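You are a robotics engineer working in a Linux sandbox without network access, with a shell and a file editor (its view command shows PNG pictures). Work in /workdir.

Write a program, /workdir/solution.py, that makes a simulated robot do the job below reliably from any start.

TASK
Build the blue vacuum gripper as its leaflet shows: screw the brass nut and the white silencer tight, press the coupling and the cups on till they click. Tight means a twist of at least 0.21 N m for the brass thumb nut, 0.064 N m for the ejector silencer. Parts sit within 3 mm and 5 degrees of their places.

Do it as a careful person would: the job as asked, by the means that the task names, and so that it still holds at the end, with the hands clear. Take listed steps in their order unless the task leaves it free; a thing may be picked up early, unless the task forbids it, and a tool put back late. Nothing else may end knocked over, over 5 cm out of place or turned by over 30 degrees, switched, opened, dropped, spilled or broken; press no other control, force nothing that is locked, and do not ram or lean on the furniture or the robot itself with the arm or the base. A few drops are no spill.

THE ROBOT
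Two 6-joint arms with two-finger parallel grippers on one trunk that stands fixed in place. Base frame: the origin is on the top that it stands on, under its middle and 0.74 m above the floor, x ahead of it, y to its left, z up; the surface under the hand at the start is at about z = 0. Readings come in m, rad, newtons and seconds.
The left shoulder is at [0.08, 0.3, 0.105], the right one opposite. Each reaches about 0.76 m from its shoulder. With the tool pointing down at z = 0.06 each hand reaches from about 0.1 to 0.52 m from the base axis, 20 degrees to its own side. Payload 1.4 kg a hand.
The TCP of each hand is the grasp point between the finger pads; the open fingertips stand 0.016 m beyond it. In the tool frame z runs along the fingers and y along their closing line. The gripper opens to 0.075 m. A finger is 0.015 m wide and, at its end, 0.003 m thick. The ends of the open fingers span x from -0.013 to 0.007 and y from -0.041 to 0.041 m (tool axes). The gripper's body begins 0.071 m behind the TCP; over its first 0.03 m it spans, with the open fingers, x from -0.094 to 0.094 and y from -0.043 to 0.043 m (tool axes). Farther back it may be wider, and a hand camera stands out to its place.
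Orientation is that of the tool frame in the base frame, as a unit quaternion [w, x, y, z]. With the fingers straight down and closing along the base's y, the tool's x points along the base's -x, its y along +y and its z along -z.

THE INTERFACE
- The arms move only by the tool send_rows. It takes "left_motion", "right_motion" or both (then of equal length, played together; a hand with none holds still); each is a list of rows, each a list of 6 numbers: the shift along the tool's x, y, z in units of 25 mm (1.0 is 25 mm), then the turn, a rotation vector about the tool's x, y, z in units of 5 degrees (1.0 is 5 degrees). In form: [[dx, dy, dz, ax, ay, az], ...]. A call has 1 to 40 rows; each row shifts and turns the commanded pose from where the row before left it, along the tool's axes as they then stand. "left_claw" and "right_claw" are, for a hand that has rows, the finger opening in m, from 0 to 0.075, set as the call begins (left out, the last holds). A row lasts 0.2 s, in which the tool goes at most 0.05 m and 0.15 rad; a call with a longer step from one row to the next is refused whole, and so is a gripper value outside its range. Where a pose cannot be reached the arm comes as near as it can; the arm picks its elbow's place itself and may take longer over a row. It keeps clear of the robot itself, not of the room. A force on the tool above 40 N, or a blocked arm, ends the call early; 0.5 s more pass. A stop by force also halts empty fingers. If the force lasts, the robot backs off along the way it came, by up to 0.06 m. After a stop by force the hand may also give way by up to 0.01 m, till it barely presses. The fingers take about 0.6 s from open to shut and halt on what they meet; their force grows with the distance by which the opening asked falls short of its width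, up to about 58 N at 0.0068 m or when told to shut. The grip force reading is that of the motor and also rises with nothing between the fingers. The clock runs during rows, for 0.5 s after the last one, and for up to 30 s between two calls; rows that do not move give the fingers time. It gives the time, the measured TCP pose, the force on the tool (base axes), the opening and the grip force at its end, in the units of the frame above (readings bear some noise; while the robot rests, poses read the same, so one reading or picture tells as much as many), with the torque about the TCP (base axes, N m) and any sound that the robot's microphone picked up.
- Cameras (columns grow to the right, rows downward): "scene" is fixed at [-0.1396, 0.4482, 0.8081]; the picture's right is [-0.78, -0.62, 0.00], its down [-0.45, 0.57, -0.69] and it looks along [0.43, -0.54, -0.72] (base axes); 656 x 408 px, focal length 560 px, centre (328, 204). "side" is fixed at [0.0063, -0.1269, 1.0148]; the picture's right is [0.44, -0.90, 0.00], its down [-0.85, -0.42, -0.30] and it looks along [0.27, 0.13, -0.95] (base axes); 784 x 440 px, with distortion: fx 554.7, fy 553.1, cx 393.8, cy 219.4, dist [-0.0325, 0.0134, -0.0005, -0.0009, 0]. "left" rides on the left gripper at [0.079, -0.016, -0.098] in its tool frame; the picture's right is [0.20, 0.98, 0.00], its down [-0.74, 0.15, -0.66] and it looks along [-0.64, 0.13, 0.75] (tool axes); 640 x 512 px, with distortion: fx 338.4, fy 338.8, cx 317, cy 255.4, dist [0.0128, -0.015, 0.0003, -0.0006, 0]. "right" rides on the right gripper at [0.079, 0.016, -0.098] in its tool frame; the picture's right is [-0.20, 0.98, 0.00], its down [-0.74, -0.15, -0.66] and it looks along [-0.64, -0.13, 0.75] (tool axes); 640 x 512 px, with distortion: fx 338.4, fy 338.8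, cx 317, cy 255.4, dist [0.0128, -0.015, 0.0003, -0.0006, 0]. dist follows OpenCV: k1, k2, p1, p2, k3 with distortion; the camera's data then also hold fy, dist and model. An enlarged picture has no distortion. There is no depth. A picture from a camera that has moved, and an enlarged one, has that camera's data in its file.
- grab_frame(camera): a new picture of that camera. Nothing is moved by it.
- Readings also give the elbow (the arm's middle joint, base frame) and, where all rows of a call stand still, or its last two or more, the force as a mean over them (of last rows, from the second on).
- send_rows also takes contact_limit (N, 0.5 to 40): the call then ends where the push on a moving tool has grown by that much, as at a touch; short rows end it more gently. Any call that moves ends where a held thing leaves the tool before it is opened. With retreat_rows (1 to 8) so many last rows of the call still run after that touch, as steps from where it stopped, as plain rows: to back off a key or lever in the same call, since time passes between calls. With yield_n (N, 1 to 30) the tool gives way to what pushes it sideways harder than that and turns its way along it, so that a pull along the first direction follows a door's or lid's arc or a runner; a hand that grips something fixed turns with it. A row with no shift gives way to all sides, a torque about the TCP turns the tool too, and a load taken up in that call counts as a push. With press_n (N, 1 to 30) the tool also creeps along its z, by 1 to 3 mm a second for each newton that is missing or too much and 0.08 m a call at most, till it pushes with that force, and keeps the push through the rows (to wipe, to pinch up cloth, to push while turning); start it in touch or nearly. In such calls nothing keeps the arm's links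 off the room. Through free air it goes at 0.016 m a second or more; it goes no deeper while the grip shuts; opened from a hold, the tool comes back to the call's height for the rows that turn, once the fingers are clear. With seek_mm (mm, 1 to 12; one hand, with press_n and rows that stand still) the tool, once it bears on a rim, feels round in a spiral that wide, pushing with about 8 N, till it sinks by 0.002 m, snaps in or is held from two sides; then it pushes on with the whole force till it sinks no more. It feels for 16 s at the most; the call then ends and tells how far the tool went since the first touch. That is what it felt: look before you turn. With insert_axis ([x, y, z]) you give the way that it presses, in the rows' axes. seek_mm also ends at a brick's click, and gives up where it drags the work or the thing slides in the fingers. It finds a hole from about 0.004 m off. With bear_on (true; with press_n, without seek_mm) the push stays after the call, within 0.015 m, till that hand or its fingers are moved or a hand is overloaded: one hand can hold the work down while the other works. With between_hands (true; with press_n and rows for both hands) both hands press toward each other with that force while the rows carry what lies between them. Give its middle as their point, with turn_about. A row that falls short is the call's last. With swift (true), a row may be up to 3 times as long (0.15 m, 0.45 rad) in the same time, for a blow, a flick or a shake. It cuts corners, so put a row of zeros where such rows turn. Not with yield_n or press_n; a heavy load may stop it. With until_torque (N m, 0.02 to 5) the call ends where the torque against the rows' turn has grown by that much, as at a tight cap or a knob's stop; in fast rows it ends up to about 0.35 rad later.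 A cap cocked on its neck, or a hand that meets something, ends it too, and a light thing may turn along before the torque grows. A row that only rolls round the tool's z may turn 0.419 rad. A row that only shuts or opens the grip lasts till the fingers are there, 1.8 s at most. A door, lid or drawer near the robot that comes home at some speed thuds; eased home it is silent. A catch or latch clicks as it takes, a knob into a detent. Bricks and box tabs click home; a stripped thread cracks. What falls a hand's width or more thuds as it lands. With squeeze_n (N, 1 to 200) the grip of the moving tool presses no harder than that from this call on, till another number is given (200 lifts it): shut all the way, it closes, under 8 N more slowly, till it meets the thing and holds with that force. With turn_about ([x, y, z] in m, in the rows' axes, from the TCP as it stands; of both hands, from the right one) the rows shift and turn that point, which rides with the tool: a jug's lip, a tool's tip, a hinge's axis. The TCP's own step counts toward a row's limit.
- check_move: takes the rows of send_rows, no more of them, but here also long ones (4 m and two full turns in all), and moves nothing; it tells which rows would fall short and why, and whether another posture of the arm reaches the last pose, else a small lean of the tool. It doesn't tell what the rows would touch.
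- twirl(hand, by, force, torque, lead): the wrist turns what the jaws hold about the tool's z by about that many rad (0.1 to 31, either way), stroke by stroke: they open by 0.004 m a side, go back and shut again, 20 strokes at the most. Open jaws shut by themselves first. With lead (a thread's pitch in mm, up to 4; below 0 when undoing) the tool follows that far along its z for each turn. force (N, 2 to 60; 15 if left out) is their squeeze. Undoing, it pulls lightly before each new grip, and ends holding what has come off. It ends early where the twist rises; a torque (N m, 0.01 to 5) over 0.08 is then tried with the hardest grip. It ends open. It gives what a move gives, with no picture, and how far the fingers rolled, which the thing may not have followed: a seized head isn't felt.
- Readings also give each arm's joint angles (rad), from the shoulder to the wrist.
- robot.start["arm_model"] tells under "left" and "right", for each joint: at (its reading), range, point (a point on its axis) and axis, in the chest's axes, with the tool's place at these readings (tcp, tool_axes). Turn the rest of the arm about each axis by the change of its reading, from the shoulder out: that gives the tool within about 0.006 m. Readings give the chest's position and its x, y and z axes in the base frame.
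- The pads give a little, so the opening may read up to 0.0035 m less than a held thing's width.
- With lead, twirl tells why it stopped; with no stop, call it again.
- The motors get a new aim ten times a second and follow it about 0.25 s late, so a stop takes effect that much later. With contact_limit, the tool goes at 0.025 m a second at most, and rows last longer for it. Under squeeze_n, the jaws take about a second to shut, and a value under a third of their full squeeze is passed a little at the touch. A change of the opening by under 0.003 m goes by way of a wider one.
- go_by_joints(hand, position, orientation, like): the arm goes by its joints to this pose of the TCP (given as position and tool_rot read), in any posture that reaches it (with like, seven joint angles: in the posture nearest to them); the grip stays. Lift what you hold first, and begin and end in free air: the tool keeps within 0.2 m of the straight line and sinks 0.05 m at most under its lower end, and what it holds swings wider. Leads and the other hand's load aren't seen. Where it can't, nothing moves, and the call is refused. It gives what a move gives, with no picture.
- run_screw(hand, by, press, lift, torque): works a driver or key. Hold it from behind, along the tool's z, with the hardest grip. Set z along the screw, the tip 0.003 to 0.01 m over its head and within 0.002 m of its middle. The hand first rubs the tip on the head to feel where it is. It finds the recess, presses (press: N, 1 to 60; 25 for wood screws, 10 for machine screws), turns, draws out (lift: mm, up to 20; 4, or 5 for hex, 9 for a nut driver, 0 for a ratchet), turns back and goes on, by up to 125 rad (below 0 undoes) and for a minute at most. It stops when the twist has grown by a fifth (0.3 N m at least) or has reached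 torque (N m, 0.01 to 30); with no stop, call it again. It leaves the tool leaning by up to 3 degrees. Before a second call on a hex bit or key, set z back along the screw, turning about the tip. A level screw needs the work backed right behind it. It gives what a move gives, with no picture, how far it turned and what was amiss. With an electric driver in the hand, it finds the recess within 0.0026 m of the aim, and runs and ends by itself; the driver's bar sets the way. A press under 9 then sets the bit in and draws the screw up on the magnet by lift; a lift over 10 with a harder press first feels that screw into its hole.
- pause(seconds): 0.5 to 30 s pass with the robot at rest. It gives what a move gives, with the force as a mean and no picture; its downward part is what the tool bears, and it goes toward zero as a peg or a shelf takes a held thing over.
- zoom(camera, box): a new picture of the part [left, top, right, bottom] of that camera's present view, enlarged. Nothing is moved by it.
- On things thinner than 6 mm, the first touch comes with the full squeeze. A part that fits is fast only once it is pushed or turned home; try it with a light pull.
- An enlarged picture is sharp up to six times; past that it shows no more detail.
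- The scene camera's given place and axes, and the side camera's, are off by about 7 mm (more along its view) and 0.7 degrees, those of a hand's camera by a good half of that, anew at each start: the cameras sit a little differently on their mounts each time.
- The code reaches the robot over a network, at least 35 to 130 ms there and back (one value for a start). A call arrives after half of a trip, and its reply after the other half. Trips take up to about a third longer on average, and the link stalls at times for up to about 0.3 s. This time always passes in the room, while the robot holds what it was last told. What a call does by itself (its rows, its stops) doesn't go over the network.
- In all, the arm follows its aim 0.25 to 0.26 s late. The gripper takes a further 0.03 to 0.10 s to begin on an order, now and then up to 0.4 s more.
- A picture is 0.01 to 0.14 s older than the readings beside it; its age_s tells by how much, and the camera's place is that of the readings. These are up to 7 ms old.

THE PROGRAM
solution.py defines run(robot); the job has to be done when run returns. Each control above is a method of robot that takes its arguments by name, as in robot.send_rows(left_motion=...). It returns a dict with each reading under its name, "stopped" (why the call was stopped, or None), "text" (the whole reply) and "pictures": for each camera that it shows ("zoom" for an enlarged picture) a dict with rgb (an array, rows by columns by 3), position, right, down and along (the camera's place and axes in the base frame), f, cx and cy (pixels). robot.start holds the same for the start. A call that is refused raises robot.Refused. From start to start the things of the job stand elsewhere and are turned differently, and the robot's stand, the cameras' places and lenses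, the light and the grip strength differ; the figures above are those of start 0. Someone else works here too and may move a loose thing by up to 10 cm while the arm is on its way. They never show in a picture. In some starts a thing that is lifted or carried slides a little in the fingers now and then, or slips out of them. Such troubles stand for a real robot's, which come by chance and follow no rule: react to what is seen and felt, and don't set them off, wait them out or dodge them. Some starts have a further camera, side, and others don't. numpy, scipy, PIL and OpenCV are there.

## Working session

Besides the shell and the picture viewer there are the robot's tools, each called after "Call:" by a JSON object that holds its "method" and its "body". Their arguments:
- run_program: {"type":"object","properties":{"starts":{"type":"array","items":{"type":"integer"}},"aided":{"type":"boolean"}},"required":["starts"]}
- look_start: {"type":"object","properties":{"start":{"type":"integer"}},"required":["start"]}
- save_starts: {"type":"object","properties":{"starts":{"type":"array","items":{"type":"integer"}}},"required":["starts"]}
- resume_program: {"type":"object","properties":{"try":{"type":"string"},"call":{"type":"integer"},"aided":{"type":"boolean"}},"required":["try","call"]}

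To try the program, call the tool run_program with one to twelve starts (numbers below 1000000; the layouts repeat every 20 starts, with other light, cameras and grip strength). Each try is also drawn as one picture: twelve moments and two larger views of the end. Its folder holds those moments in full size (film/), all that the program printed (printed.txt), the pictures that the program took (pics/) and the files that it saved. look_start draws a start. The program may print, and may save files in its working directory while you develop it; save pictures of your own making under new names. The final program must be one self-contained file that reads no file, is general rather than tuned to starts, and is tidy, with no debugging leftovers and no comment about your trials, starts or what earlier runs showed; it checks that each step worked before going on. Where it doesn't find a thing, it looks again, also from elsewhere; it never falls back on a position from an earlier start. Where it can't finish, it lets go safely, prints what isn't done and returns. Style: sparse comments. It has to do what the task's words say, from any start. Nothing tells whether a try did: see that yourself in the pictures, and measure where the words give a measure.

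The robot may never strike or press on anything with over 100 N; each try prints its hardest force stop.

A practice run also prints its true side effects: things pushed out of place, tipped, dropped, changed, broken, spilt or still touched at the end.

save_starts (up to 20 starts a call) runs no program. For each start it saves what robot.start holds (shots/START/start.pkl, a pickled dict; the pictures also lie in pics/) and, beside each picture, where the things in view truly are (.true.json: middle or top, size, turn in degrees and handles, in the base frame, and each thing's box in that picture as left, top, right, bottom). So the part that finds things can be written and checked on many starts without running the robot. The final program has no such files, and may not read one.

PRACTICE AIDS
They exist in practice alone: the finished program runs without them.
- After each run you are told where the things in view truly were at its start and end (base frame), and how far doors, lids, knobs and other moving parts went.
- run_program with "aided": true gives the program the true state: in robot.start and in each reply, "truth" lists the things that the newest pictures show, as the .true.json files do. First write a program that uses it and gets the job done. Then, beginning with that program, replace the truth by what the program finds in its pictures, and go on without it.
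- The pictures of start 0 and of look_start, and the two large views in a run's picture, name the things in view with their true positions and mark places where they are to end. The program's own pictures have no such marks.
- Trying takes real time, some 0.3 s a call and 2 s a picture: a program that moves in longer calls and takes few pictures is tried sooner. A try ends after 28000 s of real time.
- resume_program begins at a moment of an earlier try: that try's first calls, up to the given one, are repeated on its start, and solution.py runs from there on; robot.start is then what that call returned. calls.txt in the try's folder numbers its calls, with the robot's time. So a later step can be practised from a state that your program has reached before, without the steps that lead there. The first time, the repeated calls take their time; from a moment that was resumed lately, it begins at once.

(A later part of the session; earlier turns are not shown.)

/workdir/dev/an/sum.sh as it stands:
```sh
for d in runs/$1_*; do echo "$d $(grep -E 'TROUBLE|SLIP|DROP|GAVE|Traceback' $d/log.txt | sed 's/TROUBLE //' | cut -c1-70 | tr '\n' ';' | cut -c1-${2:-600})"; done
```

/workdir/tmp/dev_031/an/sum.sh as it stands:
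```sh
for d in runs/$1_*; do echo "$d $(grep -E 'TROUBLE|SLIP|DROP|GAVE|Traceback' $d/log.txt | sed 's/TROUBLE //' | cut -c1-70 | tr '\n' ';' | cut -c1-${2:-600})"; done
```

Call:
{"method": "run_program", "body": {"starts": [0,2,4,6,9,12,25,37]}}

```text
start 0: the program ran to its end; ended at 714 s after 335 calls; force stops 0; side effects: none; picture: runs/032_start0/film.png
truly, at the start (base frame, m): cup stem middle [0.329, 0.22, 0.024], turned -32.0 degrees; cup stem middle [0.233, 0.092, 0.024], turned 35.0 degrees; cup stem middle [0.248, 0.187, 0.024], turned -68.0 degrees; cup stem middle [0.238, 0.01, 0.024], turned 177.0 degrees; clamp plate middle [0.411, -0.278, 0.005], turned -31.0 degrees; brass thumb nut middle [0.128, 0.021, 0.008], turned 23.0 degrees; ejector silencer middle [0.252, -0.095, 0.015], turned -82.0 degrees; hose coupling middle [0.294, -0.238, 0.012], turned 178.0 degrees; suction cup middle [0.437, -0.023, 0.012], turned 27.0 degrees; suction cup middle [0.463, -0.087, 0.012], turned 170.0 degrees; suction cup middle [0.154, -0.104, 0.012], turned 117.0 degrees; suction cup middle [0.466, -0.143, 0.012], turned -65.0 degrees; blue pump head middle [0.36, 0.32, 0.013], turned -90.0 degrees; inlet filter middle [0.465, 0.33, 0.02], turned -90.0 degrees; valve plate middle [0.36, 0.408, 0.005], turned -90.0 degrees; pump diaphragm middle [0.468, 0.405, 0.007], turned -90.0 degrees
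truly, at the end (base frame, m): cup stem middle [0.357, -0.01, 0.056], turned 43.0 degrees; cup stem middle [0.357, -0.1, 0.056], turned 34.0 degrees; cup stem middle [0.323, -0.01, 0.056], turned 176.0 degrees; cup stem middle [0.323, -0.1, 0.056], turned 147.0 degrees; clamp plate middle [0.411, -0.278, 0.005], turned -31.0 degrees; brass thumb nut middle [0.128, 0.021, 0.008], turned 23.0 degrees; ejector silencer middle [0.252, -0.095, 0.015], turned -82.0 degrees; hose coupling middle [0.34, 0.031, 0.059], turned -123.0 degrees; suction cup middle [0.323, -0.1, 0.083], turned 117.0 degrees; suction cup middle [0.357, -0.1, 0.083], turned 36.0 degrees; suction cup middle [0.357, -0.01, 0.083], turned 72.0 degrees; suction cup middle [0.323, -0.01, 0.083], turned -5.0 degrees; green lens middle [0.17, -0.455, 0.028], turned -90.0 degrees; red bulb middle [0.08, -0.455, 0.014], turned -90.0 degrees; black thumb nut middle [0.235, 0.408, 0.008], turned -90.0 degrees; terminal housing middle [0.11, -0.545, 0.026], turned -90.0 degrees
Not fitted: 1 x plate, 1 x nut, 1 x silencer.

start 2: the program ran to its end; ended at 543 s after 251 calls; force stops 0; side effects: none; picture: runs/032_start2/film.png
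truly, at the start (base frame, m): cup stem middle [0.255, 0.024, 0.024], turned 11.0 degrees; cup stem middle [0.419, -0.21, 0.024], turned 85.0 degrees; cup stem middle [0.165, 0.063, 0.024], turned -93.0 degrees; cup stem middle [0.228, 0.067, 0.024], turned -43.0 degrees; clamp plate middle [0.344, -0.261, 0.005], turned 72.0 degrees; brass thumb nut middle [0.147, -0.196, 0.008], turned 41.0 degrees; ejector silencer middle [0.125, -0.014, 0.015], turned 90.0 degrees; hose coupling middle [0.472, -0.247, 0.012], turned -95.0 degrees; suction cup middle [0.298, 0.178, 0.012], turned 39.0 degrees; suction cup middle [0.454, -0.12, 0.012], turned -171.0 degrees; suction cup middle [0.235, -0.077, 0.012], turned -151.0 degrees; suction cup middle [0.54, -0.258, 0.012], turned -173.0 degrees; blue pump head middle [0.36, 0.32, 0.013], turned -90.0 degrees; inlet filter middle [0.465, 0.33, 0.02], turned -90.0 degrees; valve plate middle [0.36, 0.408, 0.005], turned -90.0 degrees; pump diaphragm middle [0.468, 0.405, 0.007], turned -90.0 degrees
truly, at the end (base frame, m): cup stem middle [0.357, -0.1, 0.056], turned -19.0 degrees; cup stem middle [0.323, -0.1, 0.056], turned 145.0 degrees; cup stem middle [0.357, -0.01, 0.056], turned 28.0 degrees; cup stem middle [0.323, -0.01, 0.056], turned -103.0 degrees; clamp plate middle [0.344, -0.261, 0.005], turned 72.0 degrees; brass thumb nut middle [0.147, -0.196, 0.008], turned 41.0 degrees; ejector silencer middle [0.125, -0.014, 0.015], turned 90.0 degrees; hose coupling middle [0.34, 0.031, 0.059], turned 85.0 degrees; suction cup middle [0.357, -0.01, 0.083], turned 39.0 degrees; suction cup middle [0.323, -0.01, 0.083], turned -126.0 degrees; suction cup middle [0.323, -0.1, 0.083], turned 148.0 degrees; suction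 cup middle [0.357, -0.1, 0.083], turned 124.0 degrees; green lens middle [0.17, -0.455, 0.028], turned -90.0 degrees; red bulb middle [0.08, -0.455, 0.014], turned -90.0 degrees; black thumb nut middle [0.235, 0.465, 0.008], turned -90.0 degrees; terminal housing middle [0.11, -0.545, 0.026], turned -90.0 degrees
Not fitted: 1 x plate, 1 x nut, 1 x silencer.

start 4: the program ran to its end; ended at 546 s after 263 calls; force stops 0; side effects: none; picture: runs/032_start4/film.png
truly, at the start (base frame, m): cup stem middle [0.463, 0.123, 0.024], turned 160.0 degrees; cup stem middle [0.27, 0.088, 0.024], turned 68.0 degrees; cup stem middle [0.18, -0.216, 0.024], turned -136.0 degrees; cup stem middle [0.48, -0.063, 0.024], turned -135.0 degrees; clamp plate middle [0.332, -0.426, 0.005], turned -45.0 degrees; brass thumb nut middle [0.16, -0.133, 0.008], turned 108.0 degrees; ejector silencer middle [0.312, -0.022, 0.015], turned 55.0 degrees; hose coupling middle [0.441, -0.038, 0.012], turned 92.0 degrees; suction cup middle [0.222, -0.154, 0.012], turned -169.0 degrees; suction cup middle [0.437, -0.305, 0.012], turned -57.0 degrees; suction cup middle [0.454, -0.21, 0.012], turned -137.0 degrees; suction cup middle [0.186, -0.025, 0.012], turned -95.0 degrees; valve plate middle [0.36, 0.308, 0.005], turned -90.0 degrees; inlet filter middle [0.465, 0.23, 0.02], turned -90.0 degrees; pump diaphragm middle [0.468, 0.305, 0.007], turned -90.0 degrees; blue pump head middle [0.36, 0.22, 0.013], turned -90.0 degrees
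truly, at the end (base frame, m): cup stem middle [0.323, -0.2, 0.056], turned 115.0 degrees; cup stem middle [0.323, -0.11, 0.056], turned -7.0 degrees; cup stem middle [0.357, -0.11, 0.056], turned -105.0 degrees; cup stem middle [0.357, -0.2, 0.056], turned 90.0 degrees; clamp plate middle [0.332, -0.426, 0.005], turned -45.0 degrees; brass thumb nut middle [0.16, -0.133, 0.008], turned 108.0 degrees; ejector silencer middle [0.312, -0.022, 0.015], turned 55.0 degrees; hose coupling middle [0.34, -0.069, 0.059], turned 18.0 degrees; suction cup middle [0.357, -0.2, 0.083], turned 161.0 degrees; suction cup middle [0.323, -0.2, 0.083], turned -12.0 degrees; suction cup middle [0.323, -0.11, 0.083], turned 163.0 degrees; suction cup middle [0.357, -0.11, 0.083], turned 176.0 degrees; link pipe middle [0.235, 0.475, 0.013], turned -90.0 degrees; green lens middle [0.17, -0.555, 0.028], turned -90.0 degrees; black thumb nut middle [0.235, 0.365, 0.008], turned -90.0 degrees; red bulb middle [0.08, -0.555, 0.014], turned -90.0 degrees
Not fitted: 1 x plate, 1 x nut, 1 x silencer.

start 6: the program ran to its end; ended at 507 s after 257 calls; force stops 0; side effects: none; picture: runs/032_start6/film.png
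truly, at the start (base frame, m): cup stem middle [0.18, -0.017, 0.024], turned -132.0 degrees; cup stem middle [0.209, 0.11, 0.024], turned 84.0 degrees; cup stem middle [0.292, 0.16, 0.024], turned -66.0 degrees; cup stem middle [0.182, -0.09, 0.024], turned -40.0 degrees; clamp plate middle [0.236, -0.344, 0.005], turned 150.0 degrees; brass thumb nut middle [0.078, -0.167, 0.008], turned 103.0 degrees; ejector silencer middle [0.201, -0.205, 0.015], turned 33.0 degrees; hose coupling middle [0.41, -0.096, 0.012], turned 16.0 degrees; suction cup middle [0.407, 0.05, 0.012], turned -54.0 degrees; suction cup middle [0.192, -0.142, 0.012], turned 161.0 degrees; suction cup middle [0.123, -0.044, 0.012], turned -127.0 degrees; suction cup middle [0.386, -0.336, 0.012], turned -172.0 degrees; inlet filter middle [0.415, 0.28, 0.02], turned -90.0 degrees; pump diaphragm middle [0.418, 0.355, 0.007], turned -90.0 degrees; blue pump head middle [0.31, 0.27, 0.013], turned -90.0 degrees; valve plate middle [0.31, 0.358, 0.005], turned -90.0 degrees
truly, at the end (base frame, m): cup stem middle [0.273, -0.06, 0.056], turned -147.0 degrees; cup stem middle [0.307, -0.06, 0.056], turned 145.0 degrees; cup stem middle [0.307, -0.15, 0.056], turned -94.0 degrees; cup stem middle [0.273, -0.15, 0.056], turned -70.0 degrees; clamp plate middle [0.236, -0.344, 0.005], turned 150.0 degrees; brass thumb nut middle [0.078, -0.167, 0.008], turned 103.0 degrees; ejector silencer middle [0.201, -0.205, 0.015], turned 33.0 degrees; hose coupling middle [0.29, -0.019, 0.059], turned 2.0 degrees; suction cup middle [0.273, -0.06, 0.083], turned 52.0 degrees; suction cup middle [0.273, -0.15, 0.083], turned 116.0 degrees; suction cup middle [0.307, -0.15, 0.083], turned 174.0 degrees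; suction cup middle [0.307, -0.06, 0.083], turned -96.0 degrees; green lens middle [0.12, -0.505, 0.028], turned -90.0 degrees; black thumb nut middle [0.185, 0.358, 0.008], turned -90.0 degrees; link pipe middle [0.185, 0.525, 0.013], turned -90.0 degrees; pump drive middle [0.29, 0.525, 0.05], turned -90.0 degrees
Not fitted: 1 x plate, 1 x nut, 1 x silencer.

start 9: the program ran to its end; ended at 737 s after 325 calls; force stops 0; side effects: none; picture: runs/032_start9/film.png
truly, at the start (base frame, m): cup stem middle [0.207, 0.027, 0.024], turned 155.0 degrees; cup stem middle [0.439, 0.061, 0.024], turned 12.0 degrees; cup stem middle [0.439, 0.251, 0.024], turned -22.0 degrees; cup stem middle [0.361, -0.189, 0.024], turned -59.0 degrees; clamp plate middle [0.358, -0.368, 0.005], turned 74.0 degrees; brass thumb nut middle [0.388, 0.234, 0.008], turned 158.0 degrees; ejector silencer middle [0.475, 0.146, 0.015], turned 124.0 degrees; hose coupling middle [0.166, -0.127, 0.012], turned -92.0 degrees; suction cup middle [0.479, -0.067, 0.012], turned -149.0 degrees; suction cup middle [0.309, -0.227, 0.012], turned -110.0 degrees; suction cup middle [0.238, -0.169, 0.012], turned -58.0 degrees; suction cup middle [0.45, -0.166, 0.012], turned -140.0 degrees; blue pump head middle [0.36, 0.32, 0.013], turned -90.0 degrees; inlet filter middle [0.465, 0.33, 0.02], turned -90.0 degrees; valve plate middle [0.36, 0.408, 0.005], turned -90.0 degrees; pump diaphragm middle [0.468, 0.405, 0.007], turned -90.0 degrees
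truly, at the end (base frame, m): cup stem middle [0.323, -0.1, 0.056], turned 169.0 degrees; cup stem middle [0.323, -0.01, 0.056], turned -5.0 degrees; cup stem middle [0.357, -0.01, 0.056], turned 83.0 degrees; cup stem middle [0.357, -0.1, 0.056], turned -31.0 degrees; clamp plate middle [0.358, -0.368, 0.005], turned 74.0 degrees; brass thumb nut middle [0.388, 0.234, 0.008], turned 158.0 degrees; ejector silencer middle [0.475, 0.146, 0.015], turned 124.0 degrees; hose coupling middle [0.34, 0.031, 0.059], turned -32.0 degrees; suction cup middle [0.323, -0.1, 0.083], turned 120.0 degrees; suction cup middle [0.357, -0.01, 0.083], turned -126.0 degrees; suction cup middle [0.323, -0.01, 0.083], turned -133.0 degrees; suction cup middle [0.357, -0.1, 0.083], turned 145.0 degrees; green lens middle [0.17, -0.455, 0.028], turned -90.0 degrees; red bulb middle [0.08, -0.455, 0.014], turned -90.0 degrees; black thumb nut middle [0.235, 0.465, 0.008], turned -90.0 degrees; black thumb nut middle [0.235, 0.408, 0.008], turned -90.0 degrees
Not fitted: 1 x plate, 1 x nut, 1 x silencer.

start 12: the program ran to its end; ended at 478 s after 255 calls; force stops 0; side effects: none; picture: runs/032_start12/film.png
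truly, at the start (base frame, m): cup stem middle [0.373, -0.016, 0.024], turned 98.0 degrees; cup stem middle [0.412, 0.17, 0.024], turned -172.0 degrees; cup stem middle [0.305, -0.19, 0.024], turned -108.0 degrees; cup stem middle [0.179, 0.192, 0.024], turned -154.0 degrees; clamp plate middle [0.294, -0.286, 0.005], turned -95.0 degrees; brass thumb nut middle [0.129, -0.143, 0.008], turned -22.0 degrees; ejector silencer middle [0.11, -0.23, 0.015], turned 153.0 degrees; hose coupling middle [0.165, 0.009, 0.012], turned 138.0 degrees; suction cup middle [0.224, 0.121, 0.012], turned -16.0 degrees; suction cup middle [0.158, -0.083, 0.012], turned -129.0 degrees; suction cup middle [0.359, -0.273, 0.012], turned 75.0 degrees; suction cup middle [0.374, -0.124, 0.012], turned 179.0 degrees; inlet filter middle [0.415, 0.33, 0.02], turned -90.0 degrees; blue pump head middle [0.31, 0.32, 0.013], turned -90.0 degrees; pump diaphragm middle [0.418, 0.405, 0.007], turned -90.0 degrees; valve plate middle [0.31, 0.408, 0.005], turned -90.0 degrees
truly, at the end (base frame, m): cup stem middle [0.273, -0.1, 0.056], turned 23.0 degrees; cup stem middle [0.273, -0.01, 0.056], turned -66.0 degrees; cup stem middle [0.307, -0.1, 0.056], turned -63.0 degrees; cup stem middle [0.307, -0.01, 0.056], turned -99.0 degrees; clamp plate middle [0.294, -0.286, 0.005], turned -95.0 degrees; brass thumb nut middle [0.129, -0.143, 0.008], turned -22.0 degrees; ejector silencer middle [0.11, -0.23, 0.015], turned 153.0 degrees; hose coupling middle [0.29, 0.031, 0.059], turned -177.0 degrees; suction cup middle [0.273, -0.01, 0.083], turned 11.0 degrees; suction cup middle [0.307, -0.1, 0.083], turned -175.0 degrees; suction cup middle [0.307, -0.01, 0.083], turned 38.0 degrees;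 suction cup middle [0.273, -0.1, 0.083], turned 177.0 degrees; green lens middle [0.12, -0.455, 0.028], turned -90.0 degrees; black thumb nut middle [0.185, 0.465, 0.008], turned -90.0 degrees; top cover middle [0.16, -0.555, 0.008], turned -90.0 degrees; red bulb middle [0.03, -0.455, 0.014], turned -90.0 degrees
Not fitted: 1 x plate, 1 x nut, 1 x silencer.

start 25: the program ran to its end; ended at 561 s after 286 calls; force stops 0; side effects: none; picture: runs/032_start25/film.png
truly, at the start (base frame, m): cup stem middle [0.297, 0.108, 0.024], turned -174.0 degrees; cup stem middle [0.308, -0.211, 0.024], turned 110.0 degrees; cup stem middle [0.19, -0.048, 0.024], turned -176.0 degrees; cup stem middle [0.387, 0.223, 0.024], turned -35.0 degrees; clamp plate middle [0.461, -0.349, 0.005], turned -94.0 degrees; brass thumb nut middle [0.223, -0.263, 0.008], turned 86.0 degrees; ejector silencer middle [0.153, -0.069, 0.015], turned 112.0 degrees; hose coupling middle [0.314, -0.263, 0.012], turned -174.0 degrees; suction cup middle [0.234, -0.003, 0.012], turned 101.0 degrees; suction cup middle [0.466, -0.019, 0.012], turned 9.0 degrees; suction cup middle [0.372, -0.208, 0.012], turned 5.0 degrees; suction cup middle [0.129, -0.167, 0.012], turned 71.0 degrees; blue pump head middle [0.36, 0.32, 0.013], turned -90.0 degrees; inlet filter middle [0.465, 0.33, 0.02], turned -90.0 degrees; valve plate middle [0.36, 0.408, 0.005], turned -90.0 degrees; pump diaphragm middle [0.468, 0.405, 0.007], turned -90.0 degrees
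truly, at the end (base frame, m): cup stem middle [0.323, -0.01, 0.056], turned -143.0 degrees; cup stem middle [0.357, -0.1, 0.056], turned 169.0 degrees; cup stem middle [0.323, -0.1, 0.056], turned -162.0 degrees; cup stem middle [0.357, -0.01, 0.056], turned 12.0 degrees; clamp plate middle [0.461, -0.349, 0.005], turned -94.0 degrees; brass thumb nut middle [0.223, -0.263, 0.008], turned 86.0 degrees; ejector silencer middle [0.153, -0.069, 0.015], turned 112.0 degrees; hose coupling middle [0.34, 0.031, 0.059], turned -114.0 degrees; suction cup middle [0.323, -0.1, 0.083], turned 11.0 degrees; suction cup middle [0.357, -0.01, 0.083], turned 25.0 degrees; suction cup middle [0.323, -0.01, 0.083], turned 170.0 degrees; suction cup middle [0.357, -0.1, 0.083], turned 11.0 degrees; green lens middle [0.17, -0.455, 0.028], turned -90.0 degrees; red bulb middle [0.08, -0.455, 0.014], turned -90.0 degrees; terminal housing middle [0.11, -0.545, 0.026], turned -90.0 degrees; top cover middle [0.21, -0.555, 0.008], turned -90.0 degrees
Not fitted: 1 x plate, 1 x nut, 1 x silencer.

start 37: the program ran to its end; ended at 548 s after 253 calls; force stops 0; side effects: none; picture: runs/032_start37/film.png
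truly, at the start (base frame, m): cup stem middle [0.262, 0.076, 0.024], turned 65.0 degrees; cup stem middle [0.106, -0.023, 0.024], turned 8.0 degrees; cup stem middle [0.248, 0.033, 0.024], turned 154.0 degrees; cup stem middle [0.249, -0.079, 0.024], turned -107.0 degrees; clamp plate middle [0.331, -0.257, 0.005], turned -71.0 degrees; brass thumb nut middle [0.236, 0.128, 0.008], turned -122.0 degrees; ejector silencer middle [0.304, 0.111, 0.015], turned -34.0 degrees; hose coupling middle [0.181, -0.238, 0.012], turned 170.0 degrees; suction cup middle [0.431, 0.056, 0.012], turned -46.0 degrees; suction cup middle [0.18, -0.117, 0.012], turned -169.0 degrees; suction cup middle [0.161, -0.058, 0.012], turned 95.0 degrees; suction cup middle [0.408, -0.197, 0.012], turned -116.0 degrees; blue pump head middle [0.36, 0.32, 0.013], turned -90.0 degrees; inlet filter middle [0.465, 0.33, 0.02], turned -90.0 degrees; valve plate middle [0.36, 0.408, 0.005], turned -90.0 degrees; pump diaphragm middle [0.468, 0.405, 0.007], turned -90.0 degrees
truly, at the end (base frame, m): cup stem middle [0.323, -0.01, 0.056], turned -26.0 degrees; cup stem middle [0.357, -0.01, 0.056], turned -127.0 degrees; cup stem middle [0.357, -0.1, 0.056], turned 78.0 degrees; cup stem middle [0.323, -0.1, 0.056], turned -107.0 degrees; clamp plate middle [0.331, -0.257, 0.005], turned -71.0 degrees; brass thumb nut middle [0.236, 0.128, 0.008], turned -122.0 degrees; ejector silencer middle [0.304, 0.111, 0.015], turned -34.0 degrees; hose coupling middle [0.34, 0.031, 0.059], turned -100.0 degrees; suction cup middle [0.323, -0.01, 0.083], turned -46.0 degrees; suction cup middle [0.357, -0.1, 0.083], turned 115.0 degrees; suction cup middle [0.357, -0.01, 0.083], turned 49.0 degrees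; suction cup middle [0.323, -0.1, 0.083], turned -146.0 degrees; green lens middle [0.17, -0.455, 0.028], turned -90.0 degrees; black thumb nut middle [0.235, 0.408, 0.008], turned -90.0 degrees; black thumb nut middle [0.235, 0.465, 0.008], turned -90.0 degrees; red bulb middle [0.08, -0.455, 0.014], turned -90.0 degrees
Not fitted: 1 x plate, 1 x nut, 1 x silencer.
```

```bash
cd /workdir; ls; ls runs | tail -30; wc -l dev/p*.py solution.py; sh dev/an/sum.sh 032 | head -80
```

```text
dev
pics
runs
shots
solution.py
start0
tmp
030_start124
030_start126
030_start127
030_start128
030_start129
030_start132
030_start133
030_start134
030_start135
030_start58
031_start136
031_start137
031_start138
031_start139
031_start140
031_start141
031_start142
031_start143
031_start144
031_start145
031_start146
031_start147
032_start0
032_start12
032_start2
032_start25
032_start37
032_start4
032_start6
032_start9
   316 dev/p1_geom.py
   314 dev/p2_vision.py
   366 dev/p3_arm.py
   338 dev/p4_cell.py
   668 dev/p5_job.py
    12 dev/pick.py
  2116 solution.py
  4130 total
runs/032_start0 [311 #129] the stem would not go into its place;
runs/032_start12 [346 #182] the cup is not where it was seen;
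runs/032_start2 
runs/032_start25 
runs/032_start37 
runs/032_start4 
runs/032_start6 
runs/032_start9 
```

```bash
cd /workdir; cat dev/x5.py; cat dev/build.py
```

```text
RING = [0.9 * MM * np.array([np.cos(a), np.sin(a), 0]) for a in np.arange(8) * 2 * np.pi / 6]
_fit = Job.fit
def fit(self, arm):
    rng = np.random.default_rng(int(abs(arm.q[0]) * 1e7))
    a = rng.uniform(0, 7)
    self.mode, self.bias, self.touches = int(rng.integers(3)), 1.7 * MM * np.array([np.cos(a), np.sin(a), 0]), []
    note('MODE', self.mode, arm.held.name, arm.side)
    return _fit(self, arm)
Job.fit = fit
_sight = Job.sight_seat
Job.sight_seat = lambda self, arm, seat: shifted(_sight(self, arm, seat), self.bias)
def engage(self, arm, goal, pecks):
    kind = PART[arm.held.name]
    level, ahead = kind.entry, unit(cross(goal[:3, 1], UP))
    queue = [(a * ahead + b * cross(UP, ahead)) * MM for a, b in pecks]; again = 0
    while queue:
        offset = queue.pop(0)
        over, under = (shifted(goal, offset + UP * z) for z in (level + 3 * MM, max(level - 9 * MM, 0)))
        arm.ease(steps(arm.tool(), over, 2) + [over] * 2 + steps(over, under, 6) + [under] * 2, (2.0, 0.9), touching=True)
        miss = self.miss(arm, goal)
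        rim = max([t[2] for t in self.touches] or [kind.entry + 0.3 * MM])
        self.touches.append(miss)
        note('peck', arm.held.name, offset, 'miss', miss, 'dip', (rim - miss[2]) * 1e3, 'again', again, arm.heard)
        dip = kind.caught <= miss[2] < rim - 0.8 * MM
        if self.mode < 2 and miss[2] >= kind.caught:
            here = shifted(under, (miss - offset) * [0.5, 0.5, 0] + 0 * offset)
            path = [shifted(here, step * (1, 1.8)[self.mode]) for step in RING] + [here] * 2
            arm.ease(path, (2.0, 0.9), touching=True)
            first, miss = miss, self.miss(arm, goal)
            note('stir', self.mode, arm.held.name, arm.side, 'dip', (rim - first[2]) * 1e3, 'miss', miss, 'caught', miss[2] < kind.caught)
        if miss[2] < kind.caught and norm((miss - offset / 2)[:2]) < 4 * MM:
            return shifted(goal, (miss + offset) * [0.3, 0.3, 0])
        if self.mode == 2 and dip and again < 2:
            high = [t for t in self.touches if t[2] > miss[2] + 0.6 * MM]
            queue.insert(0, (miss + (0.6 * MM * unit((miss - np.mean(high, 0)) * [1, 1, 0]) if high else miss - offset)) * [1, 1, 0])
            again += 1
        else:
            again = 0
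        arm.correct(0.6 * (miss - offset) * [1, 1, 0] * (not dip))
Job.engage = engage
def build(self):
    self.start()
    self.survey(lambda: all(self.missing(name) <= 0 for name in PART), 2.0)
    for name in ('stem', 'cup', 'coupling'):
        self.complete(name)
Job.build = build
import sys,re,glob,base64,zlib
args=sys.argv[1:]
parts=['p1_geom','p2_vision','p3_arm','p4_cell','p5_job']
s=''.join(open(f'/workdir/dev/{p}.py').read() for p in parts+[a for a in args if a!='final' and ':' not in a])
if 'final' in args: s=''.join(l for l in s.splitlines(True) if not l.rstrip().endswith('#D'))
else: s+=open('/workdir/dev/debug.py').read()
for a in args:
    if ':' in a:
        run,n=a.split(':'); f=glob.glob(f'/workdir/runs/{run}/ck_{n}_*.pkl')[0]
        s+=f'_RESUME = ({n}, {base64.b85encode(zlib.compress(open(f,"rb").read()))!r})\n'
compile(s,'solution.py','exec')
open('/workdir/solution.py','w').write(s); print(len(s.splitlines()),'lines',len(s))
```

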